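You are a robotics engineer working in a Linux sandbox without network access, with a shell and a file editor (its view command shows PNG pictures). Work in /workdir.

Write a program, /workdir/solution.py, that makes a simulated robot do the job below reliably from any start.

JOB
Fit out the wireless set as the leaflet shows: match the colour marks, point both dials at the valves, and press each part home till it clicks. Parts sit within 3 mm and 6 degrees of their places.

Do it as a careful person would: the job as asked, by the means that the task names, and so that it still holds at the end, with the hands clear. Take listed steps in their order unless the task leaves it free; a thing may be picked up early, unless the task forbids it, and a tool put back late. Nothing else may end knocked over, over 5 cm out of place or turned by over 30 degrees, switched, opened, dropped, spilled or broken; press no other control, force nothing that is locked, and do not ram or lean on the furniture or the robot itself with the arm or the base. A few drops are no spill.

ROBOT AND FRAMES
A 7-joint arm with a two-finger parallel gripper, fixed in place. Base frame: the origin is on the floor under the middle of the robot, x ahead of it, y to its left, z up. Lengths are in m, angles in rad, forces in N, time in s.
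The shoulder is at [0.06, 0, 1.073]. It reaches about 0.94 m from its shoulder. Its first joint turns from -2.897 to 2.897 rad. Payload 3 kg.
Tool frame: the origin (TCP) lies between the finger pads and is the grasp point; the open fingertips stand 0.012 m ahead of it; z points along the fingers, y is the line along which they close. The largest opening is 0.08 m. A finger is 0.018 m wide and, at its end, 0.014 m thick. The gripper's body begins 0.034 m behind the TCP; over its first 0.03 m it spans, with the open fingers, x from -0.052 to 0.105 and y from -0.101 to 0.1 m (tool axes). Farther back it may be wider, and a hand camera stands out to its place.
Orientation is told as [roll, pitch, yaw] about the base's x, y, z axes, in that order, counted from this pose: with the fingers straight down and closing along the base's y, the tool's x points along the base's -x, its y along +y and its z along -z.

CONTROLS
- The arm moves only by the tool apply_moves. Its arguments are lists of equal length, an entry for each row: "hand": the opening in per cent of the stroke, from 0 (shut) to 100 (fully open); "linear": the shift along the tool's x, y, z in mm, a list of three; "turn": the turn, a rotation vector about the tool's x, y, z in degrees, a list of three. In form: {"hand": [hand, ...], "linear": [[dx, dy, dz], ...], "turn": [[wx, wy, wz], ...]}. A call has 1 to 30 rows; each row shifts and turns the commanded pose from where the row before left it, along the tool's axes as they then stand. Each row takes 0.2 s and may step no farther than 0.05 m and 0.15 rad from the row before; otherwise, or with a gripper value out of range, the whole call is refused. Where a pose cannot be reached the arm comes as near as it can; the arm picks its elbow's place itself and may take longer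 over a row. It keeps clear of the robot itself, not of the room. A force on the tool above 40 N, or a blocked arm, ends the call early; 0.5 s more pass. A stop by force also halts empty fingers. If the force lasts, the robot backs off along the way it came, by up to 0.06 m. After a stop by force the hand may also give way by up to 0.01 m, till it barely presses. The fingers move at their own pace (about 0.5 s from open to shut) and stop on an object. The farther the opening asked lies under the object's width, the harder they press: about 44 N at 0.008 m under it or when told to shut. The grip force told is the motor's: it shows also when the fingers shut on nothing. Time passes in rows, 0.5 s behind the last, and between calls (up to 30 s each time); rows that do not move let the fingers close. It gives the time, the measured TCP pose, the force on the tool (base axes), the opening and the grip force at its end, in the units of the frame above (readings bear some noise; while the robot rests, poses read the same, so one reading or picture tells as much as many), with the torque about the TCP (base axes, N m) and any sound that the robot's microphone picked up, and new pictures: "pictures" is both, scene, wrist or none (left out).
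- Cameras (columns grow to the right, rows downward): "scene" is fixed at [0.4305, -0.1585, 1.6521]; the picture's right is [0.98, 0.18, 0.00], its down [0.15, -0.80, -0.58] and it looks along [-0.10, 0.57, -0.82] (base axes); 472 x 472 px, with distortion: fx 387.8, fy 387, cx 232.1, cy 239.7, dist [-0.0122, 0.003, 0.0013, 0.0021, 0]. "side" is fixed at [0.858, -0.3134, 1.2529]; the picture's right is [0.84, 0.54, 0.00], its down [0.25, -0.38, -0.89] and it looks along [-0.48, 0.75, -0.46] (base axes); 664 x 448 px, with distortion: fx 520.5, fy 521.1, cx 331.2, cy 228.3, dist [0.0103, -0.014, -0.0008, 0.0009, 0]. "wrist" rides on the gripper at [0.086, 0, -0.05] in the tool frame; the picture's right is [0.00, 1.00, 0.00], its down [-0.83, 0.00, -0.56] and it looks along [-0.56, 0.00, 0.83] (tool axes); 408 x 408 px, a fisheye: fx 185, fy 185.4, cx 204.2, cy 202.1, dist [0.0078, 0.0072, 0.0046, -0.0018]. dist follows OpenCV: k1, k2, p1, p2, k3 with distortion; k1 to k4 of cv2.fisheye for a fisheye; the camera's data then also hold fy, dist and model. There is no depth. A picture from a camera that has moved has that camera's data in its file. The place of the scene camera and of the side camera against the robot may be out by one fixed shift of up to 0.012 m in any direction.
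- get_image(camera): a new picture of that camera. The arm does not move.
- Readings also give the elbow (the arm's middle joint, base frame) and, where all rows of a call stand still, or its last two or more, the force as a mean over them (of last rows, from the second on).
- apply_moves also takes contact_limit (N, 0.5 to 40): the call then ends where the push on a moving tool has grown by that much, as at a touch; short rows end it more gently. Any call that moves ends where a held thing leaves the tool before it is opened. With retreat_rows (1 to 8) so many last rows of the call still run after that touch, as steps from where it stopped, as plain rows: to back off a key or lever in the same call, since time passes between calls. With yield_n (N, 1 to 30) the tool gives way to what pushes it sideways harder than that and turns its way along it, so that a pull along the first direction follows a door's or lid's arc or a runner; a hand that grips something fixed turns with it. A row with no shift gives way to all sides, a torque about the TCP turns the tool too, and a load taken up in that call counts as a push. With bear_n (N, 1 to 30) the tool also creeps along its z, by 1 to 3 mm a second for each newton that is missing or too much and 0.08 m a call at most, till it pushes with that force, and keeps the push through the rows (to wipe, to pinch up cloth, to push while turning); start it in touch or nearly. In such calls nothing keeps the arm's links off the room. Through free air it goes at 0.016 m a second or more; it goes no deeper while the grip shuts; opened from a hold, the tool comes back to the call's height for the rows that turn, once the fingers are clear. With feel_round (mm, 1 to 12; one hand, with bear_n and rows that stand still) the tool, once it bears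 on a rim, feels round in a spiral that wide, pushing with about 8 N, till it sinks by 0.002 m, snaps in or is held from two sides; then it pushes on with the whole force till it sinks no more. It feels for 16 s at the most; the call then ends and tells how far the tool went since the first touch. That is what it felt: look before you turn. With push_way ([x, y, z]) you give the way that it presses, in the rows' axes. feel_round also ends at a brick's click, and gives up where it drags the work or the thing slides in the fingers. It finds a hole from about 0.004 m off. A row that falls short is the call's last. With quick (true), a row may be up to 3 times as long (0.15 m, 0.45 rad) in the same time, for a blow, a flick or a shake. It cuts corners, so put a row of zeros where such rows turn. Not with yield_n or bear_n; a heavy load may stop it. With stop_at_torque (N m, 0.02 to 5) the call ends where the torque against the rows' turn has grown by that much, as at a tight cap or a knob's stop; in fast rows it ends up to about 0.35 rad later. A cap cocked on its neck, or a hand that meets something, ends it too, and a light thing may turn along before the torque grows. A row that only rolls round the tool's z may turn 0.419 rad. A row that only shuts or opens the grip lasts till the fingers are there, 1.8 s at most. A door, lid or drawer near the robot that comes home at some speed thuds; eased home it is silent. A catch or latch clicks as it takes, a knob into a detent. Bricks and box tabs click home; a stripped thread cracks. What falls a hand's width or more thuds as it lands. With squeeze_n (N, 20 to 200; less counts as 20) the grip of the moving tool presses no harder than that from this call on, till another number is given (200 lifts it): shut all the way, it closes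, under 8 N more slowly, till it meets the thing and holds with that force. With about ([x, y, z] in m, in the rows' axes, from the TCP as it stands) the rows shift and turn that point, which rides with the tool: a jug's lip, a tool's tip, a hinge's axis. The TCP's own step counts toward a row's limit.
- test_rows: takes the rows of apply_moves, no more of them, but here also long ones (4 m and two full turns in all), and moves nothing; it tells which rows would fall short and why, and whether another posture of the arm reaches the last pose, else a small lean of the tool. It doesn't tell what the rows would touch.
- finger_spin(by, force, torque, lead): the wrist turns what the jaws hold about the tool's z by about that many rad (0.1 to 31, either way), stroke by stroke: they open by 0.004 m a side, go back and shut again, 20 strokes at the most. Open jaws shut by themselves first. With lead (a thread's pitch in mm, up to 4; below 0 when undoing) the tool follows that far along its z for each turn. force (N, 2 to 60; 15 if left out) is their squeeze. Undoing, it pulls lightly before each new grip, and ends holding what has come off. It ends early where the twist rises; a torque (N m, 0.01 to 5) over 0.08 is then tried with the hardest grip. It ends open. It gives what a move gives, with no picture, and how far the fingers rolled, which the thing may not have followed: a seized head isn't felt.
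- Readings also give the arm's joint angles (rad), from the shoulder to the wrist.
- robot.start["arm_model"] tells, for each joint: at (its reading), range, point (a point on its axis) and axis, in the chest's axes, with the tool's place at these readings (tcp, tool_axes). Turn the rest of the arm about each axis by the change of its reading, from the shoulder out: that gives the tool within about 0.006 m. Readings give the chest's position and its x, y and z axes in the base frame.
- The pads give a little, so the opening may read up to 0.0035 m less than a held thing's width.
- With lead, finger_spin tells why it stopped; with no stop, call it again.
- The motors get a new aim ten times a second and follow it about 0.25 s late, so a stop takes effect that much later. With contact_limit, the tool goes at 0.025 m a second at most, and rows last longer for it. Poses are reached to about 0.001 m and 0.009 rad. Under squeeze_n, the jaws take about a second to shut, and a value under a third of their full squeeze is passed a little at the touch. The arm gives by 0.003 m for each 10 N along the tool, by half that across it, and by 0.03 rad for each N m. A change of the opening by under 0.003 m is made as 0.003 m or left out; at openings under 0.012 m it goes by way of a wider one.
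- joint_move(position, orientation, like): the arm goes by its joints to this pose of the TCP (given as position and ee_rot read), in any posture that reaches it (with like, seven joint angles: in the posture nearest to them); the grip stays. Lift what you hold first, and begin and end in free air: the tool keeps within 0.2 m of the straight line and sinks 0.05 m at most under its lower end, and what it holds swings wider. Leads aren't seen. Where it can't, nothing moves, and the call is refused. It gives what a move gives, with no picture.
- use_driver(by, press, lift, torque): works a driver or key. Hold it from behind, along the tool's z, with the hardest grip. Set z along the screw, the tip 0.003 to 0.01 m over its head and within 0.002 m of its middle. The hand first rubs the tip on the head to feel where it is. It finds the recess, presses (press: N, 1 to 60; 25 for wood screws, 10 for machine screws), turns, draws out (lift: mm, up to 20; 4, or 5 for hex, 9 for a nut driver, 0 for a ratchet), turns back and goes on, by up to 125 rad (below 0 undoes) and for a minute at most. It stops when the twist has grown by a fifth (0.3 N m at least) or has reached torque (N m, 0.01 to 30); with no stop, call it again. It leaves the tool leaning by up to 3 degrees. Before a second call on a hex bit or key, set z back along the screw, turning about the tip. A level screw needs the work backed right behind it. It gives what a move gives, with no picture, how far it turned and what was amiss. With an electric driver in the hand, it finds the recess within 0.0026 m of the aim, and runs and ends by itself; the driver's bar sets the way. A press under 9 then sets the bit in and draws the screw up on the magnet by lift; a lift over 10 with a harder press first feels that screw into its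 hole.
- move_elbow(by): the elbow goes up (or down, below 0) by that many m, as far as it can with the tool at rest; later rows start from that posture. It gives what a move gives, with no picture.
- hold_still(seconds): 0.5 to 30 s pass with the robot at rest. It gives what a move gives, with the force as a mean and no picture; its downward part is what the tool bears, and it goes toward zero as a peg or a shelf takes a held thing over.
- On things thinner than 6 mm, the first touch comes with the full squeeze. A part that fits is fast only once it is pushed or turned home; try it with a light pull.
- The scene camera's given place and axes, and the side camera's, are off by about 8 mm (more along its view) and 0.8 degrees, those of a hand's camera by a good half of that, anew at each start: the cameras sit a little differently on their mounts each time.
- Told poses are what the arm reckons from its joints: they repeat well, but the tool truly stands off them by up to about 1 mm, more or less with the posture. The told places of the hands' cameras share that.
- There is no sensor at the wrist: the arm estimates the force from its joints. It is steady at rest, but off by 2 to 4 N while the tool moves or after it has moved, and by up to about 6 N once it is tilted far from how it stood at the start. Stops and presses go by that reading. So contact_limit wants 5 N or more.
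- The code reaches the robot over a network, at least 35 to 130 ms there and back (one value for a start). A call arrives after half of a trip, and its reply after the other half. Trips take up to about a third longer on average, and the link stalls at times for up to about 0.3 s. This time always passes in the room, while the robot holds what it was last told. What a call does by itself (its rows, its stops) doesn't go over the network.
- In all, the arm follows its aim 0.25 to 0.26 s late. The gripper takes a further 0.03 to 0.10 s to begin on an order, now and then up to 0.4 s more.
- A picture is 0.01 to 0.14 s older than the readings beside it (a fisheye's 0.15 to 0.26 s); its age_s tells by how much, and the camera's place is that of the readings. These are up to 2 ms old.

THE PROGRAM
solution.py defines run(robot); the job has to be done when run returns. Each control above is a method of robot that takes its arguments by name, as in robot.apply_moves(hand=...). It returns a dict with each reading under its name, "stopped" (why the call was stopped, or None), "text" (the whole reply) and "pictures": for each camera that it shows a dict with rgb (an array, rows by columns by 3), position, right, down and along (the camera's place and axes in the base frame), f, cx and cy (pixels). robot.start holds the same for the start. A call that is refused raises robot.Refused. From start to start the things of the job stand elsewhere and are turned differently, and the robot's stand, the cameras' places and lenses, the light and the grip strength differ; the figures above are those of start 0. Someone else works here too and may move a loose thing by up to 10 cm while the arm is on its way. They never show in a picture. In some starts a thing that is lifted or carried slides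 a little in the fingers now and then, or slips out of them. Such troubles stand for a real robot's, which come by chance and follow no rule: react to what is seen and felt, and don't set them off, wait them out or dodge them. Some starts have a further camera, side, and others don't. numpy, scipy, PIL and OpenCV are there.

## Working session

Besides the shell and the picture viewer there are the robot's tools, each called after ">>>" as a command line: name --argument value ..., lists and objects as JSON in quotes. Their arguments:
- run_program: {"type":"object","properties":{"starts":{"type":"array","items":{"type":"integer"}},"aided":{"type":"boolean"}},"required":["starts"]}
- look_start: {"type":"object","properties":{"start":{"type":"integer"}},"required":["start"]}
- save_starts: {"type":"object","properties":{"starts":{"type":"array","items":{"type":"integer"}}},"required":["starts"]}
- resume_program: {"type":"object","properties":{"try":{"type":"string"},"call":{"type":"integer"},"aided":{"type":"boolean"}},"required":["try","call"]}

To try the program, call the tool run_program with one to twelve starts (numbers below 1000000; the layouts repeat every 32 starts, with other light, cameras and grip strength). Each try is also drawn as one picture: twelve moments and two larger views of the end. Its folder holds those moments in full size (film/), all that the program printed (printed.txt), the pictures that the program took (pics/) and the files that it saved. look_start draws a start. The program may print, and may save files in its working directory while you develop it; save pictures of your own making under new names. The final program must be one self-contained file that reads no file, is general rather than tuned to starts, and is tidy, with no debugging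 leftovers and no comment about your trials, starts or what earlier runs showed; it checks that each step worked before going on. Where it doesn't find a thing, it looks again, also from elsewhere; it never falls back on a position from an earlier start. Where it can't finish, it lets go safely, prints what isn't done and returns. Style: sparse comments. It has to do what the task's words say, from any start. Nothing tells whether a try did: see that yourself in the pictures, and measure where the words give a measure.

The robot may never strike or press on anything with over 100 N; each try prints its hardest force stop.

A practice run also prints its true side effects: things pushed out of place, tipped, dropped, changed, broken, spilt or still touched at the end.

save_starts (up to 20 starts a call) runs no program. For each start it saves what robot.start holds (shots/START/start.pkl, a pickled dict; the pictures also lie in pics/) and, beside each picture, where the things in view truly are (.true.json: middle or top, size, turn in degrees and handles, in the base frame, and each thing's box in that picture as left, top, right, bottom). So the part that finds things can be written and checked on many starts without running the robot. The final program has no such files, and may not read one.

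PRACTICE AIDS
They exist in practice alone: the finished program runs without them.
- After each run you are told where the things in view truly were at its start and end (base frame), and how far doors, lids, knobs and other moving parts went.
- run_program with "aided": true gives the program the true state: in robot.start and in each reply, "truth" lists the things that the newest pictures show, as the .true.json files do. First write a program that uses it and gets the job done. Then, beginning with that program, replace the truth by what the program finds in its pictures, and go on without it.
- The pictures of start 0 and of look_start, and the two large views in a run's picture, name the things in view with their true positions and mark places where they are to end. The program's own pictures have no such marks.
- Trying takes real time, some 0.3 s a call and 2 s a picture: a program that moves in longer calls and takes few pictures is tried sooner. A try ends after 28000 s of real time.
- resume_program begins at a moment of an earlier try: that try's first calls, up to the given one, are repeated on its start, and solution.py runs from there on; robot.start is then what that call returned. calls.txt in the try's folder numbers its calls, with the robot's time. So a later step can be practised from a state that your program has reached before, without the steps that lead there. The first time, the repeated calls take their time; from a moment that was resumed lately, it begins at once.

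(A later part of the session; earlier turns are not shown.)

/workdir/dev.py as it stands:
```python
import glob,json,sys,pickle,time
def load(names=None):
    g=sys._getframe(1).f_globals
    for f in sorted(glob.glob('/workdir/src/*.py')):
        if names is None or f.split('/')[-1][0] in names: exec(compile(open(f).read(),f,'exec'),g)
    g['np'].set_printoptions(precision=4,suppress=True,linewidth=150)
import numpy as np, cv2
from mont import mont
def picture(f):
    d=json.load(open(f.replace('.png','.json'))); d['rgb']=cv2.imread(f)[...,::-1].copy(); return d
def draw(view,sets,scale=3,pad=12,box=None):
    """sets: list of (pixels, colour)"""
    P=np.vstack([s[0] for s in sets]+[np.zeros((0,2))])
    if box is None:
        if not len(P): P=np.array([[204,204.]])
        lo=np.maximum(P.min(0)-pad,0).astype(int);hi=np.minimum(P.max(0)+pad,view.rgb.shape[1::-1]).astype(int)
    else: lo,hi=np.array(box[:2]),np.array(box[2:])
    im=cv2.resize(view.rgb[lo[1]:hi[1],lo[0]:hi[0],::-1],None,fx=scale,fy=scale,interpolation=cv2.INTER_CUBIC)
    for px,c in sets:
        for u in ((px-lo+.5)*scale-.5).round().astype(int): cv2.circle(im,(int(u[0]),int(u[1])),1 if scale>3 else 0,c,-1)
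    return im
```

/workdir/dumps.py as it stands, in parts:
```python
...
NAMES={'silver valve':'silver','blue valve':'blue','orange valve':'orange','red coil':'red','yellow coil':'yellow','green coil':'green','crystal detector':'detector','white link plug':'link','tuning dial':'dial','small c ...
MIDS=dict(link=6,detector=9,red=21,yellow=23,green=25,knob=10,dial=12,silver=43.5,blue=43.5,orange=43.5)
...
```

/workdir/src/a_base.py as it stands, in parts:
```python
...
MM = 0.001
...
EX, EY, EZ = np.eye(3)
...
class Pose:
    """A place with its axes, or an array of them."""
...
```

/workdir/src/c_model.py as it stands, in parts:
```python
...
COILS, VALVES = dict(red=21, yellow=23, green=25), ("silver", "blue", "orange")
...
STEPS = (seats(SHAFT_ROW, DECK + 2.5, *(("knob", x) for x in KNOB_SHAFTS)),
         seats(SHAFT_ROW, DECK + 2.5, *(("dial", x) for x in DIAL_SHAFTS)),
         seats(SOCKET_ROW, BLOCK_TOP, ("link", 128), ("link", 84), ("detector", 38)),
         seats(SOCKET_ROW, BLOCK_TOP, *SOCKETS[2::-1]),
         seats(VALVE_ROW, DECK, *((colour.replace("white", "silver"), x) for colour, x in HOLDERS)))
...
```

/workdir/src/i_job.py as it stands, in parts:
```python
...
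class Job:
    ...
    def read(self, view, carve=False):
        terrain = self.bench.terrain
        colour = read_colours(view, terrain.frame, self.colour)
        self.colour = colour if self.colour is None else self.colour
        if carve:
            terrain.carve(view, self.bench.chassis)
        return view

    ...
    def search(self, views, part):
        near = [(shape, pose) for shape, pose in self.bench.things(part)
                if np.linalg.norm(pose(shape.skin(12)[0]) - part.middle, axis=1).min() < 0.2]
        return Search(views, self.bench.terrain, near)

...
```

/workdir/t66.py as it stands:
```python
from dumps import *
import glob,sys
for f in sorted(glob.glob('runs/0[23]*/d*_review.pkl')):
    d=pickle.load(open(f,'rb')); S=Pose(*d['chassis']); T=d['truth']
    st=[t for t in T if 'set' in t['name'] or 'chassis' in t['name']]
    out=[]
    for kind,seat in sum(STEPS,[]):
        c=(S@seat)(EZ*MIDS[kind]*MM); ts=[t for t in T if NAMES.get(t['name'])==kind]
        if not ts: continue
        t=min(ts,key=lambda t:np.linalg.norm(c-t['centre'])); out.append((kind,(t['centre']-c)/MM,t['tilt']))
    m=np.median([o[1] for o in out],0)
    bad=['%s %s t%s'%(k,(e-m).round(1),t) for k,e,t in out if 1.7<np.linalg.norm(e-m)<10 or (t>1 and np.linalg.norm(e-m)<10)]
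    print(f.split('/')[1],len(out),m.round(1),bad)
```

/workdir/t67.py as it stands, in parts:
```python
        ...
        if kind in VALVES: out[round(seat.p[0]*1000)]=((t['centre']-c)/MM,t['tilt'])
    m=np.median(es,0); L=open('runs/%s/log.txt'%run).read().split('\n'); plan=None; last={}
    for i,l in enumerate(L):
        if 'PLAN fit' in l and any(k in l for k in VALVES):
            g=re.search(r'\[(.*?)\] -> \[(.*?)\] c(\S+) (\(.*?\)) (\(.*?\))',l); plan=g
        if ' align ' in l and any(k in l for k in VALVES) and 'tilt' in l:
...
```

>>> run_program --starts '[75,76,77,78,79,80,81,83,84,85,87,88]' --aided true

```text
start 75: the program ran to its end; ended at 869 s after 585 calls; force stops 0; side effects: none; picture: runs/034_start75/film.png
truly, at the start (base frame, m): silver valve middle [0.42, -0.131, 0.758], turned -165.0 degrees; blue valve middle [0.725, -0.304, 0.763], turned -69.0 degrees; silver valve middle [0.71, -0.225, 0.791], turned -126.0 degrees; orange valve middle [0.749, -0.171, 0.791], turned -126.0 degrees; silver valve middle [0.633, -0.209, 0.791], turned -126.0 degrees; red coil middle [0.065, -0.549, 0.748], turned 17.0 degrees; yellow coil middle [0.325, -0.686, 0.748], turned -85.0 degrees; green coil middle [0.158, -0.427, 0.748], turned -36.0 degrees; crystal detector middle [0.315, -0.802, 0.748], turned 91.0 degrees; white link plug middle [0.283, -0.747, 0.748], turned 119.0 degrees; white link plug middle [0.341, -0.382, 0.748], turned -146.0 degrees; tuning dial middle [0.491, -0.266, 0.752], turned -122.0 degrees; tuning dial middle [0.335, -0.266, 0.752], turned 18.0 degrees; small cream knob middle [0.287, -0.335, 0.75], turned -92.0 degrees; small cream knob middle [0.433, -0.212, 0.75], turned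 54.0 degrees; small cream knob middle [0.27, -0.44, 0.75], turned 82.0 degrees
truly, at the end (base frame, m): silver valve middle [0.486, -0.618, 0.824], turned -152.0 degrees; blue valve middle [0.617, -0.487, 0.824], turned -171.0 degrees; silver valve middle [0.573, -0.531, 0.824], turned -65.0 degrees; orange valve middle [0.529, -0.575, 0.824], turned -116.0 degrees; silver valve middle [0.66, -0.443, 0.824], turned -149.0 degrees; red coil middle [0.612, -0.397, 0.815], turned 45.0 degrees; yellow coil middle [0.574, -0.436, 0.817], turned 45.0 degrees; green coil middle [0.536, -0.474, 0.819], turned 45.0 degrees; crystal detector middle [0.499, -0.511, 0.803], turned -135.0 degrees; white link plug middle [0.436, -0.574, 0.8], turned -135.0 degrees; white link plug middle [0.467, -0.543, 0.8], turned -135.0 degrees; tuning dial middle [0.559, -0.349, 0.794], turned -135.0 degrees; tuning dial middle [0.392, -0.516, 0.794], turned -135.0 degrees; small cream knob middle [0.44, -0.468, 0.793], turned -115.0 degrees; small cream knob middle [0.475, -0.433, 0.793], turned -6.0 degrees; small cream knob middle [0.511, -0.397, 0.793], turned 101.0 degrees
All parts clicked home.

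start 76: the program ran to its end; ended at 778 s after 531 calls; force stops 1, the hardest at 40 N; side effects: none; picture: runs/034_start76/film.png
truly, at the start (base frame, m): silver valve middle [0.465, 0.518, 0.758], turned -132.0 degrees; blue valve middle [0.759, 0.394, 0.791], turned -94.0 degrees; silver valve middle [0.764, 0.46, 0.791], turned -94.0 degrees; orange valve middle [0.769, 0.526, 0.791], turned -94.0 degrees; silver valve middle [0.605, 0.397, 0.758], turned -30.0 degrees; red coil middle [0.528, 0.082, 0.748], turned -147.0 degrees; yellow coil middle [0.851, -0.086, 0.748], turned 91.0 degrees; green coil middle [0.487, -0.137, 0.748], turned 27.0 degrees; crystal detector middle [0.476, 0.011, 0.748], turned 41.0 degrees; white link plug middle [0.806, -0.214, 0.748], turned 26.0 degrees; white link plug middle [0.513, -0.216, 0.748], turned 35.0 degrees; tuning dial middle [0.461, 0.184, 0.752], turned -79.0 degrees; tuning dial middle [0.595, 0.224, 0.752], turned -85.0 degrees; small cream knob middle [0.537, 0.284, 0.75], turned -2.0 degrees; small cream knob middle [0.772, -0.14, 0.75], turned 65.0 degrees; small cream knob middle [0.534, -0.041, 0.75], turned -146.0 degrees
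truly, at the end (base frame, m): silver valve middle [0.83, 0.181, 0.824], turned -126.0 degrees; blue valve middle [0.83, 0.242, 0.824], turned -112.0 degrees; silver valve middle [0.83, 0.304, 0.824], turned -139.0 degrees; orange valve middle [0.83, 0.118, 0.824], turned -87.0 degrees; silver valve middle [0.831, 0.057, 0.824], turned -99.0 degrees; red coil middle [0.764, 0.302, 0.815], turned -90.0 degrees; yellow coil middle [0.764, 0.248, 0.817], turned -90.0 degrees; green coil middle [0.764, 0.194, 0.819], turned -90.0 degrees; crystal detector middle [0.764, 0.142, 0.803], turned -90.0 degrees; white link plug middle [0.764, 0.052, 0.8], turned -90.0 degrees; white link plug middle [0.764, 0.096, 0.8], turned -90.0 degrees; tuning dial middle [0.692, 0.062, 0.794], turned -90.0 degrees; tuning dial middle [0.692, 0.298, 0.794], turned -90.0 degrees; small cream knob middle [0.692, 0.13, 0.793], turned 34.0 degrees; small cream knob middle [0.692, 0.23, 0.793], turned 159.0 degrees; small cream knob middle [0.692, 0.18, 0.793], turned -96.0 degrees
All parts clicked home.

start 77: the program ran to its end; ended at 964 s after 693 calls; force stops 0; side effects: none; picture: runs/034_start77/film.png
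truly, at the start (base frame, m): silver valve middle [0.033, 0.729, 0.758], turned 88.0 degrees; blue valve middle [0.294, 0.837, 0.758], turned -99.0 degrees; silver valve middle [0.18, 0.774, 0.791], turned -45.0 degrees; orange valve middle [0.133, 0.82, 0.791], turned -45.0 degrees; silver valve middle [0.152, 0.699, 0.791], turned -45.0 degrees; red coil middle [0.645, 0.486, 0.748], turned 105.0 degrees; yellow coil middle [0.729, 0.429, 0.748], turned -143.0 degrees; green coil middle [0.534, 0.212, 0.748], turned 133.0 degrees; crystal detector middle [0.369, 0.444, 0.748], turned -130.0 degrees; white link plug middle [0.318, 0.319, 0.748], turned -51.0 degrees; white link plug middle [0.672, 0.302, 0.748], turned 118.0 degrees; tuning dial middle [0.084, 0.522, 0.752], turned -10.0 degrees; tuning dial middle [0.25, 0.564, 0.752], turned -25.0 degrees; small cream knob middle [0.313, 0.406, 0.75], turned 116.0 degrees; small cream knob middle [0.428, 0.416, 0.75], turned 6.0 degrees; small cream knob middle [0.146, 0.592, 0.75], turned 43.0 degrees
truly, at the end (base frame, m): silver valve middle [0.582, 0.591, 0.824], turned -64.0 degrees; blue valve middle [0.451, 0.723, 0.824], turned -101.0 degrees; silver valve middle [0.495, 0.679, 0.824], turned -74.0 degrees; orange valve middle [0.539, 0.635, 0.824], turned -78.0 degrees; silver valve middle [0.407, 0.766, 0.824], turned -21.0 degrees; red coil middle [0.362, 0.718, 0.815], turned -45.0 degrees; yellow coil middle [0.4, 0.68, 0.817], turned -46.0 degrees; green coil middle [0.438, 0.642, 0.819], turned -44.0 degrees; crystal detector middle [0.475, 0.605, 0.803], turned -45.0 degrees; white link plug middle [0.508, 0.573, 0.8], turned -45.0 degrees; white link plug middle [0.539, 0.542, 0.8],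 turned -45.0 degrees; tuning dial middle [0.481, 0.498, 0.794], turned -45.0 degrees; tuning dial middle [0.314, 0.665, 0.794], turned -45.0 degrees; small cream knob middle [0.397, 0.581, 0.793], turned 156.0 degrees; small cream knob middle [0.433, 0.546, 0.793], turned 48.0 degrees; small cream knob middle [0.362, 0.617, 0.793], turned -51.0 degrees
While fitting the silver valve: a part slipped out of the hand
All parts clicked home.

start 78: the program ran to its end; ended at 1249 s after 828 calls; force stops 0; side effects: none; picture: runs/034_start78/film.png
truly, at the start (base frame, m): silver valve middle [0.176, 0.675, 0.791], turned -45.0 degrees; blue valve middle [0.297, 0.656, 0.791], turned -45.0 degrees; silver valve middle [0.318, 0.734, 0.758], turned -115.0 degrees; orange valve middle [0.204, 0.75, 0.791], turned -45.0 degrees; silver valve middle [0.176, 0.569, 0.758], turned -140.0 degrees; red coil middle [0.489, 0.207, 0.748], turned 91.0 degrees; yellow coil middle [0.449, 0.11, 0.748], turned 69.0 degrees; green coil middle [0.74, 0.216, 0.748], turned -179.0 degrees; crystal detector middle [0.81, 0.338, 0.748], turned 17.0 degrees; white link plug middle [0.547, 0.143, 0.748], turned 131.0 degrees; white link plug middle [0.789, 0.425, 0.748], turned 117.0 degrees; tuning dial middle [0.301, 0.524, 0.752], turned 159.0 degrees; tuning dial middle [0.395, 0.437, 0.752], turned -30.0 degrees; small cream knob middle [0.472, 0.352, 0.75], turned 120.0 degrees; small cream knob middle [0.305, 0.387, 0.75], turned -156.0 degrees; small cream knob middle [0.362, 0.28, 0.75], turned -56.0 degrees
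truly, at the end (base frame, m): silver valve middle [0.478, 0.696, 0.824], turned 122.0 degrees; blue valve middle [0.522, 0.652, 0.824], turned -83.0 degrees; silver valve middle [0.653, 0.521, 0.824], turned -102.0 degrees; orange valve middle [0.609, 0.565, 0.824], turned -81.0 degrees; silver valve middle [0.566, 0.609, 0.824], turned -61.0 degrees; red coil middle [0.433, 0.648, 0.815], turned -45.0 degrees; yellow coil middle [0.471, 0.61, 0.817], turned 135.0 degrees; green coil middle [0.509, 0.571, 0.819], turned -45.0 degrees; crystal detector middle [0.546, 0.535, 0.803], turned -45.0 degrees; white link plug middle [0.578, 0.502, 0.8], turned -43.0 degrees; white link plug middle [0.61, 0.471, 0.8], turned -45.0 degrees; tuning dial middle [0.385, 0.594, 0.794], turned -45.0 degrees; tuning dial middle [0.552, 0.427, 0.794], turned -45.0 degrees; small cream knob middle [0.503, 0.475, 0.793], turned 135.0 degrees; small cream knob middle [0.468, 0.511, 0.793], turned -129.0 degrees; small cream knob middle [0.433, 0.546, 0.793], turned -15.0 degrees
While fitting the dial: a part slipped out of the hand
While fitting the red coil: it did not go into its socket
While fitting the yellow coil: a part slipped out of the hand
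All parts clicked home.

start 79: the program ran to its end; ended at 886 s after 621 calls; force stops 0; side effects: none; picture: runs/034_start79/film.png
truly, at the start (base frame, m): silver valve middle [0.49, 0.412, 0.758], turned 143.0 degrees; blue valve middle [0.624, 0.204, 0.791], turned -90.0 degrees; silver valve middle [0.624, 0.27, 0.791], turned -90.0 degrees; orange valve middle [0.761, 0.321, 0.758], turned 7.0 degrees; silver valve middle [0.462, 0.218, 0.758], turned 55.0 degrees; red coil middle [0.782, -0.248, 0.748], turned 86.0 degrees; yellow coil middle [0.537, -0.092, 0.748], turned 175.0 degrees; green coil middle [0.414, -0.154, 0.748], turned 116.0 degrees; crystal detector middle [0.78, -0.387, 0.748], turned 173.0 degrees; white link plug middle [0.706, -0.355, 0.748], turned 174.0 degrees; white link plug middle [0.503, -0.412, 0.748], turned -96.0 degrees; tuning dial middle [0.482, 0.121, 0.752], turned 113.0 degrees; tuning dial middle [0.52, 0.024, 0.752], turned -47.0 degrees; small cream knob middle [0.483, -0.253, 0.75], turned -137.0 degrees; small cream knob middle [0.421, 0.05, 0.75], turned 28.0 degrees; small cream knob middle [0.433, -0.319, 0.75], turned 117.0 degrees
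truly, at the end (base frame, m): silver valve middle [0.781, 0.104, 0.824], turned 150.0 degrees; blue valve middle [0.782, 0.041, 0.824], turned 39.0 degrees; silver valve middle [0.78, -0.144, 0.824], turned 157.0 degrees; orange valve middle [0.78, -0.082, 0.824], turned -165.0 degrees; silver valve middle [0.78, -0.02, 0.824], turned 176.0 degrees; red coil middle [0.714, 0.102, 0.815], turned 90.0 degrees; yellow coil middle [0.714, 0.048, 0.817], turned 90.0 degrees; green coil middle [0.714, -0.006, 0.819], turned 90.0 degrees; crystal detector middle [0.714, -0.058, 0.803], turned -91.0 degrees; white link plug middle [0.714, -0.148, 0.8], turned -90.0 degrees; white link plug middle [0.714, -0.104, 0.8], turned -90.0 degrees; tuning dial middle [0.642, -0.138, 0.794], turned -90.0 degrees; tuning dial middle [0.642, 0.098, 0.794], turned -90.0 degrees; small cream knob middle [0.642, -0.02, 0.793], turned 171.0 degrees; small cream knob middle [0.642, 0.03, 0.793], turned 72.0 degrees; small cream knob middle [0.642, -0.07, 0.793], turned 153.0 degrees
All parts clicked home.

start 80: the program ran to its end; ended at 790 s after 547 calls; force stops 0; side effects: none; picture: runs/034_start80/film.png
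truly, at the start (base frame, m): silver valve middle [0.446, 0.349, 0.758], turned -179.0 degrees; blue valve middle [0.62, 0.243, 0.791], turned -91.0 degrees; silver valve middle [0.716, 0.282, 0.758], turned 60.0 degrees; orange valve middle [0.671, 0.373, 0.764], turned -32.0 degrees; silver valve middle [0.548, 0.277, 0.791], turned -91.0 degrees; red coil middle [0.693, -0.285, 0.748], turned -122.0 degrees; yellow coil middle [0.501, -0.401, 0.748], turned 65.0 degrees; green coil middle [0.439, -0.168, 0.748], turned 157.0 degrees; crystal detector middle [0.461, -0.26, 0.748], turned -126.0 degrees; white link plug middle [0.786, -0.247, 0.748], turned -78.0 degrees; white link plug middle [0.405, -0.008, 0.748], turned -119.0 degrees; tuning dial middle [0.457, 0.145, 0.752], turned -5.0 degrees; tuning dial middle [0.547, 0.121, 0.752], turned -75.0 degrees; small cream knob middle [0.476, -0.049, 0.75], turned -61.0 degrees; small cream knob middle [0.729, -0.222, 0.75], turned 47.0 degrees; small cream knob middle [0.557, -0.026, 0.75], turned 67.0 degrees
truly, at the end (base frame, m): silver valve middle [0.78, 0.03, 0.824], turned -104.0 degrees; blue valve middle [0.781, 0.091, 0.824], turned -25.0 degrees; silver valve middle [0.78, -0.094, 0.824], turned -79.0 degrees; orange valve middle [0.78, -0.031, 0.824], turned -111.0 degrees; silver valve middle [0.78, 0.154, 0.824], turned -61.0 degrees; red coil middle [0.714, 0.152, 0.815], turned 90.0 degrees; yellow coil middle [0.714, 0.098, 0.817], turned 90.0 degrees; green coil middle [0.714, 0.044, 0.819], turned 90.0 degrees; crystal detector middle [0.714, -0.008, 0.803], turned -90.0 degrees; white link plug middle [0.714, -0.098, 0.8], turned -90.0 degrees; white link plug middle [0.714, -0.054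, 0.8], turned -90.0 degrees; tuning dial middle [0.642, 0.148, 0.794], turned -90.0 degrees; tuning dial middle [0.642, -0.088, 0.794], turned -89.0 degrees; small cream knob middle [0.642, 0.08, 0.793], turned -46.0 degrees; small cream knob middle [0.642, -0.02, 0.793], turned 64.0 degrees; small cream knob middle [0.642, 0.03, 0.793], turned 107.0 degrees
All parts clicked home.

start 81: the program ran to its end; ended at 879 s after 567 calls; force stops 0; side effects: none; picture: runs/034_start81/film.png
truly, at the start (base frame, m): silver valve middle [0.533, 0.444, 0.791], turned -82.0 degrees; blue valve middle [0.744, 0.402, 0.758], turned 144.0 degrees; silver valve middle [0.609, 0.422, 0.791], turned -82.0 degrees; orange valve middle [0.778, 0.493, 0.758], turned 71.0 degrees; silver valve middle [0.542, 0.379, 0.791], turned -82.0 degrees; red coil middle [0.538, 0.082, 0.748], turned 48.0 degrees; yellow coil middle [0.749, -0.248, 0.748], turned 138.0 degrees; green coil middle [0.464, -0.141, 0.748], turned -30.0 degrees; crystal detector middle [0.456, -0.217, 0.748], turned 67.0 degrees; white link plug middle [0.506, -0.305, 0.748], turned -173.0 degrees; white link plug middle [0.405, 0.065, 0.748], turned 44.0 degrees; tuning dial middle [0.531, 0.269, 0.752], turned -83.0 degrees; tuning dial middle [0.482, 0.179, 0.752], turned 39.0 degrees; small cream knob middle [0.463, 0.109, 0.75], turned 35.0 degrees; small cream knob middle [0.426, 0.287, 0.75], turned 136.0 degrees; small cream knob middle [0.491, -0.067, 0.75], turned -133.0 degrees
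truly, at the end (base frame, m): silver valve middle [0.777, 0.254, 0.824], turned 18.0 degrees; blue valve middle [0.78, 0.192, 0.824], turned -91.0 degrees; silver valve middle [0.781, 0.129, 0.824], turned 65.0 degrees; orange valve middle [0.78, 0.069, 0.824], turned -142.0 degrees; silver valve middle [0.78, 0.006, 0.824], turned -153.0 degrees; red coil middle [0.714, 0.252, 0.815], turned 90.0 degrees; yellow coil middle [0.714, 0.198, 0.817], turned 89.0 degrees; green coil middle [0.714, 0.144, 0.819], turned 88.0 degrees; crystal detector middle [0.714, 0.092, 0.803], turned -90.0 degrees; white link plug middle [0.714, 0.002, 0.8], turned -89.0 degrees; white link plug middle [0.714, 0.046, 0.8], turned -90.0 degrees; tuning dial middle [0.642, 0.012, 0.794], turned -90.0 degrees; tuning dial middle [0.642, 0.248, 0.794], turned -90.0 degrees; small cream knob middle [0.642, 0.08, 0.793], turned 57.0 degrees; small cream knob middle [0.642, 0.18, 0.793], turned 109.0 degrees; small cream knob middle [0.642, 0.13, 0.793], turned -86.0 degrees
All parts clicked home.

start 83: the program ran to its end; ended at 1061 s after 749 calls; force stops 0; side effects: none; picture: runs/034_start83/film.png
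truly, at the start (base frame, m): silver valve middle [0.241, 0.519, 0.758], turned 113.0 degrees; blue valve middle [0.415, 0.604, 0.765], turned -53.0 degrees; silver valve middle [0.362, 0.708, 0.791], turned -40.0 degrees; orange valve middle [0.312, 0.751, 0.791], turned -40.0 degrees; silver valve middle [0.341, 0.56, 0.763], turned -131.0 degrees; red coil middle [0.683, 0.017, 0.748], turned -25.0 degrees; yellow coil middle [0.861, 0.32, 0.748], turned -46.0 degrees; green coil middle [0.483, 0.276, 0.748], turned -130.0 degrees; crystal detector middle [0.748, 0.102, 0.748], turned 74.0 degrees; white link plug middle [0.389, 0.197, 0.748], turned -1.0 degrees; white link plug middle [0.826, 0.247, 0.748], turned -119.0 degrees; tuning dial middle [0.349, 0.468, 0.752], turned -46.0 degrees; tuning dial middle [0.411, 0.343, 0.752], turned 133.0 degrees; small cream knob middle [0.421, 0.421, 0.75], turned -10.0 degrees; small cream knob middle [0.273, 0.39, 0.75], turned -62.0 degrees; small cream knob middle [0.535, 0.097, 0.75], turned 17.0 degrees
truly, at the end (base frame, m): silver valve middle [0.638, 0.538, 0.824], turned -111.0 degrees; blue valve middle [0.593, 0.581, 0.824], turned -87.0 degrees; silver valve middle [0.724, 0.45, 0.824], turned -168.0 degrees; orange valve middle [0.681, 0.493, 0.824], turned -134.0 degrees; silver valve middle [0.549, 0.625, 0.824], turned -162.0 degrees; red coil middle [0.504, 0.577, 0.815], turned 136.0 degrees; yellow coil middle [0.542, 0.539, 0.817], turned 135.0 degrees; green coil middle [0.58, 0.5, 0.819], turned 135.0 degrees; crystal detector middle [0.617, 0.464, 0.803], turned 135.0 degrees; white link plug middle [0.649, 0.431, 0.8], turned -45.0 degrees; white link plug middle [0.68, 0.4, 0.8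], turned 135.0 degrees; tuning dial middle [0.456, 0.523, 0.794], turned -46.0 degrees; tuning dial middle [0.623, 0.356, 0.794], turned -45.0 degrees; small cream knob middle [0.504, 0.475, 0.793], turned 32.0 degrees; small cream knob middle [0.539, 0.44, 0.793], turned -123.0 degrees; small cream knob middle [0.574, 0.404, 0.793], turned 47.0 degrees
While fitting the link: the held thing left the tool; the commanded pose is now the measured one
While fitting the silver valve: a part slipped out of the hand
All parts clicked home.

start 84: the program ran to its end; ended at 1065 s after 667 calls; force stops 0; side effects: none; picture: runs/034_start84/film.png
truly, at the start (base frame, m): silver valve middle [0.456, 0.375, 0.758], turned 161.0 degrees; blue valve middle [0.624, 0.204, 0.791], turned -90.0 degrees; silver valve middle [0.624, 0.27, 0.791], turned -90.0 degrees; orange valve middle [0.774, 0.353, 0.758], turned 154.0 degrees; silver valve middle [0.466, 0.31, 0.758], turned 107.0 degrees; red coil middle [0.448, -0.227, 0.748], turned -84.0 degrees; yellow coil middle [0.483, -0.132, 0.748], turned 140.0 degrees; green coil middle [0.475, -0.446, 0.748], turned 126.0 degrees; crystal detector middle [0.434, -0.03, 0.748], turned 134.0 degrees; white link plug middle [0.776, -0.31, 0.748], turned 93.0 degrees; white link plug middle [0.815, -0.386, 0.748], turned -109.0 degrees; tuning dial middle [0.464, 0.043, 0.752], turned 44.0 degrees; tuning dial middle [0.553, 0.003, 0.752], turned -177.0 degrees; small cream knob middle [0.546, 0.135, 0.75], turned 28.0 degrees; small cream knob middle [0.373, -0.189, 0.75], turned -15.0 degrees; small cream knob middle [0.558, -0.084, 0.75], turned 34.0 degrees
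truly, at the end (base frame, m): silver valve middle [0.78, -0.018, 0.824], turned -177.0 degrees; blue valve middle [0.78, 0.042, 0.824], turned 120.0 degrees; silver valve middle [0.78, 0.104, 0.824], turned -165.0 degrees; orange valve middle [0.78, -0.081, 0.824], turned -105.0 degrees; silver valve middle [0.78, -0.143, 0.824], turned 108.0 degrees; red coil middle [0.714, 0.102, 0.815], turned -91.0 degrees; yellow coil middle [0.714, 0.048, 0.817], turned 90.0 degrees; green coil middle [0.714, -0.006, 0.819], turned 89.0 degrees; crystal detector middle [0.714, -0.058, 0.803], turned -90.0 degrees; white link plug middle [0.714, -0.148, 0.8], turned -90.0 degrees; white link plug middle [0.714, -0.104, 0.8], turned -90.0 degrees; tuning dial middle [0.642, 0.098, 0.794], turned -90.0 degrees; tuning dial middle [0.642, -0.138, 0.794], turned -90.0 degrees; small cream knob middle [0.642, -0.07, 0.793], turned -33.0 degrees; small cream knob middle [0.642, 0.03, 0.793], turned 15.0 degrees; small cream knob middle [0.642, -0.02, 0.793], turned 6.0 degrees
While fitting the red coil: it did not go into its socket
While fitting the red coil: a part slipped out of the hand
All parts clicked home.

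start 85: the program ran to its end; ended at 831 s after 571 calls; force stops 0; side effects: none; picture: runs/034_start85/film.png
truly, at the start (base frame, m): silver valve middle [0.496, 0.434, 0.758], turned -100.0 degrees; blue valve middle [0.699, 0.306, 0.791], turned -94.0 degrees; silver valve middle [0.704, 0.372, 0.791], turned -94.0 degrees; orange valve middle [0.709, 0.438, 0.791], turned -94.0 degrees; silver valve middle [0.409, 0.327, 0.758], turned 137.0 degrees; red coil middle [0.423, -0.028, 0.748], turned -73.0 degrees; yellow coil middle [0.466, -0.226, 0.748], turned 116.0 degrees; green coil middle [0.551, -0.056, 0.748], turned -146.0 degrees; crystal detector middle [0.489, -0.013, 0.748], turned 86.0 degrees; white link plug middle [0.838, -0.201, 0.748], turned 164.0 degrees; white link plug middle [0.392, -0.205, 0.748], turned -91.0 degrees; tuning dial middle [0.546, 0.25, 0.752], turned -104.0 degrees; tuning dial middle [0.535, 0.063, 0.752], turned -121.0 degrees; small cream knob middle [0.747, -0.188, 0.75], turned -52.0 degrees; small cream knob middle [0.496, 0.141, 0.75], turned -21.0 degrees; small cream knob middle [0.645, -0.321, 0.75], turned -47.0 degrees
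truly, at the end (base frame, m): silver valve middle [0.78, 0.08, 0.824], turned 149.0 degrees; blue valve middle [0.78, 0.141, 0.824], turned -51.0 degrees; silver valve middle [0.78, -0.044, 0.824], turned 134.0 degrees; orange valve middle [0.78, 0.018, 0.824], turned -102.0 degrees; silver valve middle [0.78, 0.204, 0.824], turned 104.0 degrees; red coil middle [0.714, 0.202, 0.815], turned 90.0 degrees; yellow coil middle [0.714, 0.148, 0.817], turned 90.0 degrees; green coil middle [0.714, 0.094, 0.819], turned 90.0 degrees; crystal detector middle [0.714, 0.042, 0.803], turned 91.0 degrees; white link plug middle [0.714, -0.048, 0.8], turned -90.0 degrees; white link plug middle [0.714, -0.004, 0.8], turned -90.0 degrees; tuning dial middle [0.642, 0.198, 0.794], turned -90.0 degrees; tuning dial middle [0.642, -0.038, 0.794], turned -90.0 degrees; small cream knob middle [0.642, 0.13, 0.793], turned 37.0 degrees; small cream knob middle [0.642, 0.03, 0.793], turned 24.0 degrees; small cream knob middle [0.642, 0.08, 0.793], turned -9.0 degrees
All parts clicked home.

start 87: the program ran to its end; ended at 957 s after 685 calls; force stops 0; side effects: none; picture: runs/034_start87/film.png
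truly, at the start (base frame, m): silver valve middle [0.533, 0.424, 0.791], turned -82.0 degrees; blue valve middle [0.758, 0.292, 0.758], turned -107.0 degrees; silver valve middle [0.73, 0.424, 0.758], turned 98.0 degrees; orange valve middle [0.6, 0.466, 0.791], turned -82.0 degrees; silver valve middle [0.542, 0.358, 0.791], turned -82.0 degrees; red coil middle [0.79, -0.26, 0.748], turned 83.0 degrees; yellow coil middle [0.398, -0.033, 0.748], turned 45.0 degrees; green coil middle [0.766, -0.151, 0.748], turned 163.0 degrees; crystal detector middle [0.459, -0.182, 0.748], turned 21.0 degrees; white link plug middle [0.472, -0.274, 0.748], turned 7.0 degrees; white link plug middle [0.646, -0.325, 0.748], turned -155.0 degrees; tuning dial middle [0.544, 0.233, 0.752], turned -117.0 degrees; tuning dial middle [0.533, 0.121, 0.752], turned 22.0 degrees; small cream knob middle [0.406, 0.204, 0.75], turned -156.0 degrees; small cream knob middle [0.555, -0.038, 0.75], turned -155.0 degrees; small cream knob middle [0.511, 0.027, 0.75], turned -5.0 degrees
truly, at the end (base frame, m): silver valve middle [0.78, 0.204, 0.824], turned -159.0 degrees; blue valve middle [0.779, 0.144, 0.824], turned -144.0 degrees; silver valve middle [0.78, -0.044, 0.824], turned -66.0 degrees; orange valve middle [0.78, 0.018, 0.824], turned -138.0 degrees; silver valve middle [0.78, 0.08, 0.824], turned 106.0 degrees; red coil middle [0.714, 0.202, 0.815], turned 92.0 degrees; yellow coil middle [0.714, 0.148, 0.817], turned 90.0 degrees; green coil middle [0.714, 0.094, 0.819], turned 90.0 degrees; crystal detector middle [0.714, 0.042, 0.803], turned -90.0 degrees; white link plug middle [0.714, -0.004, 0.8], turned -90.0 degrees; white link plug middle [0.714, -0.048, 0.8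], turned -90.0 degrees; tuning dial middle [0.642, -0.038, 0.794], turned -89.0 degrees; tuning dial middle [0.642, 0.198, 0.794], turned -90.0 degrees; small cream knob middle [0.642, 0.08, 0.793], turned -143.0 degrees; small cream knob middle [0.642, 0.13, 0.793], turned -98.0 degrees; small cream knob middle [0.642, 0.03, 0.793], turned -12.0 degrees
While fitting the blue valve: a part slipped out of the hand
All parts clicked home.

start 88: the program ran to its end; ended at 1194 s after 760 calls; force stops 0; side effects: none; picture: runs/034_start88/film.png
truly, at the start (base frame, m): silver valve middle [0.116, 0.584, 0.758], turned -3.0 degrees; blue valve middle [0.368, 0.585, 0.791], turned -45.0 degrees; silver valve middle [0.321, 0.632, 0.791], turned -45.0 degrees; orange valve middle [0.402, 0.806, 0.758], turned 151.0 degrees; silver valve middle [0.151, 0.524, 0.758], turned 156.0 degrees; red coil middle [0.486, 0.131, 0.748], turned -152.0 degrees; yellow coil middle [0.799, 0.14, 0.748], turned -161.0 degrees; green coil middle [0.681, 0.087, 0.748], turned 68.0 degrees; crystal detector middle [0.868, 0.313, 0.748], turned -144.0 degrees; white link plug middle [0.641, 0.281, 0.751], turned -45.0 degrees; white link plug middle [0.795, 0.363, 0.748], turned -178.0 degrees; tuning dial middle [0.257, 0.401, 0.752], turned 105.0 degrees; tuning dial middle [0.36, 0.424, 0.752], turned 164.0 degrees; small cream knob middle [0.465, 0.316, 0.75], turned 124.0 degrees; small cream knob middle [0.566, 0.165, 0.75], turned -29.0 degrees; small cream knob middle [0.53, 0.326, 0.75], turned -121.0 degrees
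truly, at the end (base frame, m): silver valve middle [0.638, 0.538, 0.824], turned -100.0 degrees; blue valve middle [0.594, 0.582, 0.824], turned 166.0 degrees; silver valve middle [0.549, 0.625, 0.824], turned -118.0 degrees; orange valve middle [0.68, 0.493, 0.824], turned -52.0 degrees; silver valve middle [0.724, 0.45, 0.824], turned -119.0 degrees; red coil middle [0.504, 0.577, 0.815], turned 134.0 degrees; yellow coil middle [0.542, 0.539, 0.817], turned 135.0 degrees; green coil middle [0.58, 0.501, 0.819], turned 135.0 degrees; crystal detector middle [0.617, 0.464, 0.803], turned 135.0 degrees; white link plug middle [0.68, 0.4, 0.8], turned -45.0 degrees; white link plug middle [0.649, 0.431, 0.8], turned -45.0 degrees; tuning dial middle [0.455, 0.523, 0.794], turned -45.0 degrees; tuning dial middle [0.622, 0.356, 0.794], turned -45.0 degrees; small cream knob middle [0.539, 0.44, 0.793], turned 87.0 degrees; small cream knob middle [0.504, 0.475, 0.793], turned 40.0 degrees; small cream knob middle [0.574, 0.404, 0.793], turned -78.0 degrees
While fitting the green coil: the held thing left the tool; the commanded pose is now the measured one
While fitting the yellow coil: a part slipped out of the hand
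All parts clicked home.
```

```bash
cd /workdir; sed -i "s#runs/0\[23\]\*/d\*_review.pkl#runs/'+sys.argv[1]+'*/d*_review.pkl#" t66.py; python3 t66.py 034; grep -n -B6 -A6 "force" runs/034_start76/log.txt | grep -v "changed by as much" | cut -c1-220 | head -60
```

```text
034_start75 16 [-0.2  0.2 -0.6] ['silver [-0.  -0.5  0.1] t2']
034_start76 16 [-0.6  0.2 -0.6] []
034_start77 16 [-0.6  0.3  0.8] []
034_start78 16 [-0.1  0.4 -0.3] []
034_start79 16 [-0.3 -0.3 -0.7] ['blue [ 1.7 -0.9  0.1] t3']
034_start80 16 [-0.2 -0.5 -0.8] []
034_start81 16 [-0.2  0.1 -0.9] ['silver [-3.3  0.1  0.2] t4', 'silver [ 0.8 -0.9  0.1] t2']
034_start83 16 [-1.   0.  -0.9] ['silver [1.1 0.9 0.1] t2']
034_start84 16 [-0.2  0.5 -0.3] ['silver [-0.2  2.2  0.1] t2']
034_start85 16 [ 0.5 -0.2 -0.5] []
034_start87 16 [0.2 1.3 0.3] ['blue [-1.4  2.3  0.1] t3']
034_start88 16 [-0.   0.4 -0.1] ['silver [1.3 0.7 0.1] t3']
8-  64  502 press 3.88 [-4.3 -1.8 11.4] [0.  0.3 5.8] 
9-  64  502 try 0.38 [-4.3 -1.8 11.4]
10-  64  502 over [0.  0.3 0.4]
11-  65  505 press 3.88 [-6.7 -2.2 20.8] [ 1.1  0.7 10.8] 
12-  66  507 press 3.78 [-2.1 -0.7 21.8] [ 2.7  1.3 13.5] 
13-  67  509 press 3.68 [-2.1  0.2 26.3] [ 3.2  1.5 15.8] 
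15-  79  532 press 2.92 [-3.4 -1.3  8.9] [0.1 0.1 4.8] 
16-  80  533 press 2.82 [-5.1 -1.3 17.5] [0.9 0.4 9.7] 
17-  81  535 press 2.72 [-5.1 -1.9 26.2] [ 2.   0.8 14.6] 
18-  82  537   >> None ['heard: snap'] [-5.9 -1.6 33.2] w 0.0
19-  82  537 press 1.52 [-5.9 -1.6 33.2] [ 2.8  1.  18.3] 
20-  82  537 pressed True [-0.5  0.4 -1.5]
--
70- 187  816 felt [ 2.3 -2.6  5.8] [ 1.   1.5 -0.5]
71- 187  816 over [-2.6 -2.3  5.8]
72- 188  819 press 8.81 [-2.5  0.9  8.2] [-0.1 -0.6  4.5] 
73- 189  823 press 8.51 [-4.6  0.  17.5] [ 0.7 -0.7  9.2] 
74- 190  827 press 8.21 [-3.   0.4 23.9] [ 1.9 -0.8 13.2] 
75- 191  831 press 8.21 [-4.3  0.5 27.2] [ 2.7 -0.9 14.7] 
77- 202  857 press 4.38 [-2.5 -0.3  8.7] [0.4 0.2 4.8] 
78- 203  859   >> None ['heard: snap'] [-7.9 -1.  15.3] w 0.0
79- 203  859 press 3.38 [-7.9 -1.  15.3] [0.6 0.2 8.8] 
80- 203  859 pressed True [-0.1  0.   0.4]
81- 205  862 PLAN fit link [ 400. -251.    8.] -> [84.  5.] c0.3 (az-53 ln45 cam+45) (az-0 ln45 cam-45)
82- 209  871 recheck link 0.99 0.99 moved [-0.1  0.3  0. ] 1.0 ERR [ 0.8 -0.4  0.4] tilt 90/90
--
119- 292 1080 press 4.81 [-3.1  1.4 18.4] [ 1.7 -0.9 11.4] 
120- 293 1082   >> None ['heard: snap'] [-7.4 -2.  24.4] w 40.9
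121- 293 1082 press 3.81 [-7.4 -2.  24.4] [ 2.  -1.6 14.3] 
122- 296 1092 PLAN stage yellow [278.  92.   8.] -> [-178. -282.] c5.9 (az-89 ln10 cam-10) (az45 ln10 cam-10)
123- 303 1109 recheck yellow 0.75 0.75 moved [0.2 0.9 0. ] 0.03 ERR [0.8 0.3 0.4] tilt 90/90
124- 307 1115 gripped 56.7 57.91 [0.2 0.3 0.2] [-0.1  0.8 -0.8]
126- 312 1128 put [0.3 0.6 1.4] [-1.   0.8  0.8]
127- 314 1130 PLAN fit yellow [-178. -282.    8.] -> [-68.   5.] c1.7 (az135 ln35 cam-35) (az0 ln55 cam+55)
128- 322 1145 inspect yellow 0.72 0.76 moved [ 7.4 -5.8  0. ] 4.38 ERR [0.4 0.3 0.4] tilt 90/90
129- 322 1145 PLAN fit yellow [-173. -274.    8.] -> [-68.   5.] c3.4 (az143 ln35 cam-35) (az-8 ln56 cam+53)
130- 326 1154 recheck yellow 0.86 0.86 moved [-0.4 -0.7  0. ] 0.84 ERR [-0.1 -0.3  0.4] tilt 90/90
131- 329 1159 gripped 43.9 46.0 [ 0.1 -0.  -0. ] [-0.8 -0.7 -0.3]
--
214- 511 1632 align silver 0.74 d [-0.7 -0.5 -0.7] [ 0.2 -0.1 -0.4] set 0.57 [-0.2  0.7 -0.1] model ERR [-0.3  0.2  0.9] tilt 0/0 fit ERR [-0.3 -0.2  1.9] tilt 0/0
215- 514 1645 press 9.61 [-0.5  0.6  6.4] [0.3 0.  3.2] 
216- 515 1647 press 9.31 [-1.7  0.7 10. ] [0.3 0.  4.9] 
217- 515 1647 try 5.81 [-1.7  0.7 10. ]
218- 515 1647 over [0.3 0.  5.8]
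219- 516 1650 press 8.11 [-3.8  0.9 16.1] [0.7 0.3 8.7] [0.5 0.3]
220: 517 1653   >> stopped in row 2: the force on the tool passed its limit at 40 N (the readings are from after the stop); the commanded pose is now the measured one ['heard: snap'] [1.1 0.6 0.7] w 37.8
221- 517 1653 press 4.51 [1.1 0.6 0.7] [0. 0. 0.] [0.1 0. ]
222- 531 1690 review kno 0.92 [-0.4 -0.1  0.3] kno 0.94 [-0.5  0.1  0.3] kno 0.87 [-0.4  0.3  0.3] dia 0.75 [-0.4  0.6  0.1] ptr -3 dia 0.73 [-0.4  0.4  0.5] ptr 6 det 0.70 [ 0.7  0.5 -0.1] lin 0.95 [-0.2  0.2 -0.1] lin 
223- 531 1690 DONE 16 troubles 0
```

```bash
cd /workdir; cat > t68.py <<'E'
from dumps import *
import glob,sys,re
rows=[]
for f in sorted(sum([glob.glob('runs/%s*/d*_review.pkl'%a) for a in sys.argv[2:]],[])):
    d=pickle.load(open(f,'rb')); S=Pose(*d['chassis']); T=d['truth']; run=f.split('/')[1]; out={}
    es=[]
    for kind,seat in sum(STEPS,[]):
        c=(S@seat)(EZ*MIDS[kind]*MM); ts=[t for t in T if NAMES.get(t['name'])==kind]
        if not ts: continue
        t=min(ts,key=lambda t:np.linalg.norm(c-t['centre'])); es.append((t['centre']-c)/MM)
        if kind in VALVES: out[round(seat.p[0]*1000)]=((t['centre']-c)/MM,t['tilt'])
    m=np.median(es,0); L=open('runs/%s/log.txt'%run).read().split('\n'); last={}
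    for i,l in enumerate(L):
        if 'PLAN fit' in l and any(k in l for k in VALVES):
            g=re.search(r'\[(.*?)\] -> \[(.*?)\] c(\S+) (\(.*?\)) (\(.*?\))',l); j=i+1
            while j<len(L) and 'PLAN' not in L[j] and 'review' not in L[j]: j+=1
            last[round(float(g.group(2).split()[0]))]=L[i:j]
    for x,v in last.items():
        k=min(out,key=lambda k:abs(k-x)); e,t=out[k]
        if np.linalg.norm(e-m)<10: rows.append((np.linalg.norm((e-m)[:2]),t,(e-m),m,run,v))
print(np.histogram([r[0] for r in rows],np.arange(0,5,.5))[0], np.bincount([r[1] for r in rows]))
for r in sorted(rows,key=lambda r:-r[0])[:int(sys.argv[1])]:
    print('\nfinal %.1f t%d'%r[:2],r[2],'bg',r[3],r[4])
    for l in r[5]: print(re.sub(r'\s+',' ',l).replace('[ ','[')[:190])
E
python3 t68.py 6 034
```

```text
[29 16 11  1  1  1  1  0  0] [28 24  4  3  1]

final 3.3 t4 [-3.3  0.1  0.2] bg [-0.2  0.1 -0.9] 034_start81
 530 1800 PLAN fit silver [-314. -177. 65.] -> [-124. 71.] c0.0 (az127 ln5 cam-5) (az-135 ln5 cam-5)
 535 1810 recheck silver 0.72 0.72 moved [-0.7 -0.5 0. ] 0.16 ERR [-0.4 -0.2 0.8] tilt 0/0
 538 1817 gripped 38.1 40.0 [0.1 -0.2 -0.3] [-0.6 1.4 -0.1]
 543 1838 align silver 0.62 d [-1.1 1.1 -1.3] [-0.8 -0.1 0.1] set 0.75 [0.2 -0.1 -0.2] model ERR [-0.8 -1. -1.4] tilt 0/6 fit ERR [0.2 -1.3 -0. ] tilt 1/6
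 546 1848 press 12.66 [-3.3 1.5 9.6] [0.1 0.2 6. ] 
 546 1848 try 9.16 [-3.3 1.5 9.6]
 547 1858 >> stopped in row 1: it sank and bears again, or is held from two sides; the commanded pose is now the measured one [] [-1.1 -0.3 -0.4] w 37.8
 547 1858 felt [0.8 -3.5 4. ] [-1.1 -0.3 -0.4]
 547 1858 over [-3.5 -0.8 4. ]
 548 1861 press 7.56 [-7.4 -1.7 6.3] [-1.3 -0.1 3.1] [-1.7 -0.1]
 549 1864 press 7.56 [-10.2 -0.9 7.6] [-2.6 -0.4 3.5] [-1.3 -0.2]
 550 1869 press 7.06 [-8.6 -1.1 12.1] [-0.6 -0.3 8. ] [-1.8 -0.3]
 551 1872 press 6.96 [-13. -2.5 13.8] [-1.9 -0.5 8.3] [-1.3 -0.2]
 552 1876 >> None ['heard: snap'] [-3.9 -3.9 15.9] w 37.8
 552 1876 press 2.86 [-3.9 -3.9 15.9] [1.1 0.1 9.2] [-1.5 -0.2]

final 2.7 t3 [-1.4  2.3  0.1] bg [0.2 1.3 0.3] 034_start87
 521 1508 PLAN fit blue [-223. 35. 19.] -> [-62. 71.] c3.7 (az-132 ln49 cam+49) (az-45 ln35 cam-35)
 527 1543 recheck blue 0.82 0.82 moved [-0.1 -0.1 -0. ] 0.02 ERR [-1.6 -0.2 -0.5] tilt 84/84
 532 1550 gripped 37.8 40.0 [-0.5 0. -0.1] [-2.6 0.4 3.4]
 537 1568 align blue 0.52 d [0.4 -0.8 0.3] [0.5 0.1 -0.3] set 0.65 [-0.3 0.9 0. ] model ERR [-1.9 -1.4 1.1] tilt 0/5 fit ERR [-1.7 -1.8 0.6] tilt 0/5
 541 1581 press 14.97 [-1.9 0.4 10.5] [0.5 0.1 7.5] 
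 541 1581 try 11.47 [-1.9 0.4 10.5]
 542 1597 >> stopped in row 1: it sank and bears again, or is held from two sides; the commanded pose is now the measured one [] [0.1 -0.3 2.5] w 37.8
 542 1597 felt [-0. -4.8 5.7] [0.1 -0.3 2.5]
 542 1597 over [-4.8 0. 5.7]
 543 1599 press 9.37 [-5. -0.4 6.3] [-1.5 0. 2.2] [-2.9 0. ]
 544 1601 press 9.37 [-8.8 0.5 8.8] [-1.9 0.9 2.6] [-1.3 0.8]
 545 1604 press 9.57 [-9.5 2.2 8.9] [-2.2 2.2 3.2] [-0.3 1.3]
 546 1608 press 8.67 [-6.4 2.7 16.9] [-0.4 1.9 7.3] [-0.9 1.6]
 547 1611 press 8.57 [-7.5 4.5 17.7] [-1. 3.5 7.6] [-0.6 1.5]
 548 1614 press 8.47 [-7.3 6.8 17.8] [-1.5 4.7 7.9] [-0.6 1.2]
 549 1616 >> None ['heard: snap'] [-4.8 4.4 20.8] w 37.8
 549 1616 press 4.47 [-4.8 4.4 20.8] [0.7 2.8 8.9] [-0.2 1. ]

final 2.2 t2 [-0.2  2.2  0.1] bg [-0.2  0.5 -0.3] 034_start84
 577 2028 PLAN fit silver [439. -336. 19.] -> [0. 71.] c1.4 (az52 ln54 cam+54) (az-60 ln30 cam-30)
 582 2036 recheck silver 0.81 0.81 moved [0.1 0.4 -0. ] 0.52 ERR [1. 0.5 0.1] tilt 84/84
 585 2041 gripped 38.1 40.0 [-0.3 0.1 0. ] [-1.8 -0.5 1.9]
 590 2056 align silver 0.69 d [0.1 -2. 0.2] [1.4 -0.1 -0.7] set 0.8 [0.2 0.8 0.4] model ERR [-0.6 -0. 1.5] tilt 0/4 fit ERR [-0.2 -0.8 1.2] tilt 2/4
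 593 2069 press 9.37 [-1.5 2.9 4.6] [0.5 -0.2 2.7] 
 594 2073 press 9.17 [-1.8 2.6 7.5] [0.6 -0.7 5.4] 
 595 2076 press 8.67 [-3.3 2.3 10.6] [1.3 -1.1 6.5] 
 595 2076 try 5.17 [-3.3 2.3 10.6]
 595 2076 over [-0.3 1.7 5.2]
 596 2080 >> None ['heard: snap'] [-0.8 0.9 10.6] w 37.8
 596 2080 press 4.27 [-0.8 0.9 10.6] [0.8 -0.2 7.1] [-0.4 0.9]

final 2.0 t3 [ 1.7 -0.9  0.1] bg [-0.3 -0.3 -0.7] 034_start79
 536 1695 PLAN fit blue [-224. -85. 65.] -> [-62. 71.] c0.0 (az96 ln20 cam+20) (az-135 ln20 cam+20)
 540 1703 recheck blue 0.81 0.81 moved [0.3 0.1 0. ] 0.27 ERR [1. 0.4 0.6] tilt 0/0
 543 1708 gripped 38.0 40.0 [0.3 0.2 -0.3] [0. 1.4 -0.9]
 548 1726 align blue 0.78 d [0.6 -0.4 -0.6] [0.3 1.1 0.1] set 0.72 [0.1 0.5 -0.2] model ERR [-0.5 0.5 -0.8] tilt 0/0 fit ERR [-0.7 0.9 0. ] tilt 1/0
 551 1737 press 9.15 [-0.5 -1.2 3.6] [-0.1 0.1 3.6] 
 552 1740 press 8.35 [-2.3 -1.6 8. ] [-0. 0. 6.2] 
 553 1742 press 8.05 [-1.7 -0.6 10.3] [0.5 0.2 7.4] 
 553 1742 try 4.55 [-1.7 -0.6 10.3]
 553 1742 over [-0.4 -0.5 4.6]
 554 1744 press 6.55 [-1.7 -2.8 14.9] [1.5 -1.2 10.9] [1.1 -1.4]
 555 1746 >> None ['heard: snap'] [1.6 -3.7 10.5] w 38.0
 555 1746 press 3.45 [1.6 -3.7 10.5] [2.2 -2.2 8.2] [0.7 -0.9]

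final 1.4 t3 [1.3 0.7 0.1] bg [-0.   0.4 -0.1] 034_start88
 642 2098 PLAN fit silver [106. -206. 19.] -> [0. 71.] c1.1 (az-149 ln54 cam+54) (az-60 ln30 cam-30)
 646 2107 recheck silver 0.88 0.88 moved [-0. 0.1 -0. ] 0.19 ERR [-0.7 0.4 -0. ] tilt 84/84
 651 2115 gripped 37.5 40.0 [-1. -0.2 -0.7] [1.2 0.6 -0.5]
 656 2131 align silver 0.74 d [0.5 2.6 0.2] [-1.8 0.2 0.9] set 0.75 [-0.3 0.9 0.3] model ERR [0.5 -0.6 2.5] tilt 0/4 fit ERR [-0.6 -0.5 2.1] tilt 2/4
 659 2141 press 11.73 [1.2 -1.1 8.8] [0.5 -0.8 4.6] 
 660 2143 press 9.93 [1.6 0.5 7. ] [0.6 -0.7 4.3] 
 661 2145 press 9.73 [-0.5 -0.8 7.1] [0.5 -0.6 6. ] 
 662 2147 press 9.13 [-3.5 -1.8 10.3] [0.5 -0.2 7.1] 
 662 2147 try 5.63 [-3.5 -1.8 10.3]
 662 2147 over [1.8 -0.1 5.6]
 663 2149 press 8.93 [-1.1 -1.4 10.4] [1.3 -0.3 7.3] [0.8 -0.2]
 664 2151 press 8.23 [-1.7 -1.6 16.2] [2. -0.4 11.6] [0.6 -0.1]
 665 2153 >> None ['heard: snap'] [0.4 -0.5 17.8] w 37.5
 665 2153 press 4.13 [0.4 -0.5 17.8] [2.6 -0.1 12.5] [0.6 0.3]

final 1.4 t2 [1.1 0.9 0.1] bg [-1.   0.  -0.9] 034_start83
 567 1761 PLAN fit silver [-269. -237. 19.] -> [-0. 71.] c3.8 (az-103 ln54 cam+54) (az-105 ln30 cam-30)
 572 1771 recheck silver 0.86 0.86 moved [-0.6 -0.1 -0. ] 0.44 ERR [-0.2 -0.6 0.7] tilt 84/84
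 577 1777 gripped 38.2 40.0 [0.3 0.1 0.4] [-0.2 -0.3 -1. ]
 582 1794 align silver 0.6 d [-0.5 -0.8 -0.8] [0.5 0.1 -0.2] set 0.7 [-0.7 0.8 -0.5] model ERR [-0.3 0.1 1.2] tilt 0/1 fit ERR [0. -0.2 2.2] tilt 0/1
 585 1802 press 10.27 [1. -2.1 5.8] [0.9 -0. 3.6] 
 586 1803 press 9.97 [-1. -2.6 8.7] [0.9 0.6 5.7] 
 587 1806 press 9.77 [0.3 -0.9 9.6] [1. 0.9 7. ] 
 587 1806 try 6.27 [0.3 -0.9 9.6]
 587 1806 over [1. -1. 6.3]
 588 1808 press 8.97 [-0.1 -2.9 14.6] [1.9 0.5 11.2] [0.9 -0.5]
 589 1810 >> None ['heard: snap'] [1.1 -3.6 15.3] w 38.2
 589 1810 press 4.87 [1.1 -3.6 15.3] [2.7 0.4 12.1] [0.8 -0.1]
```

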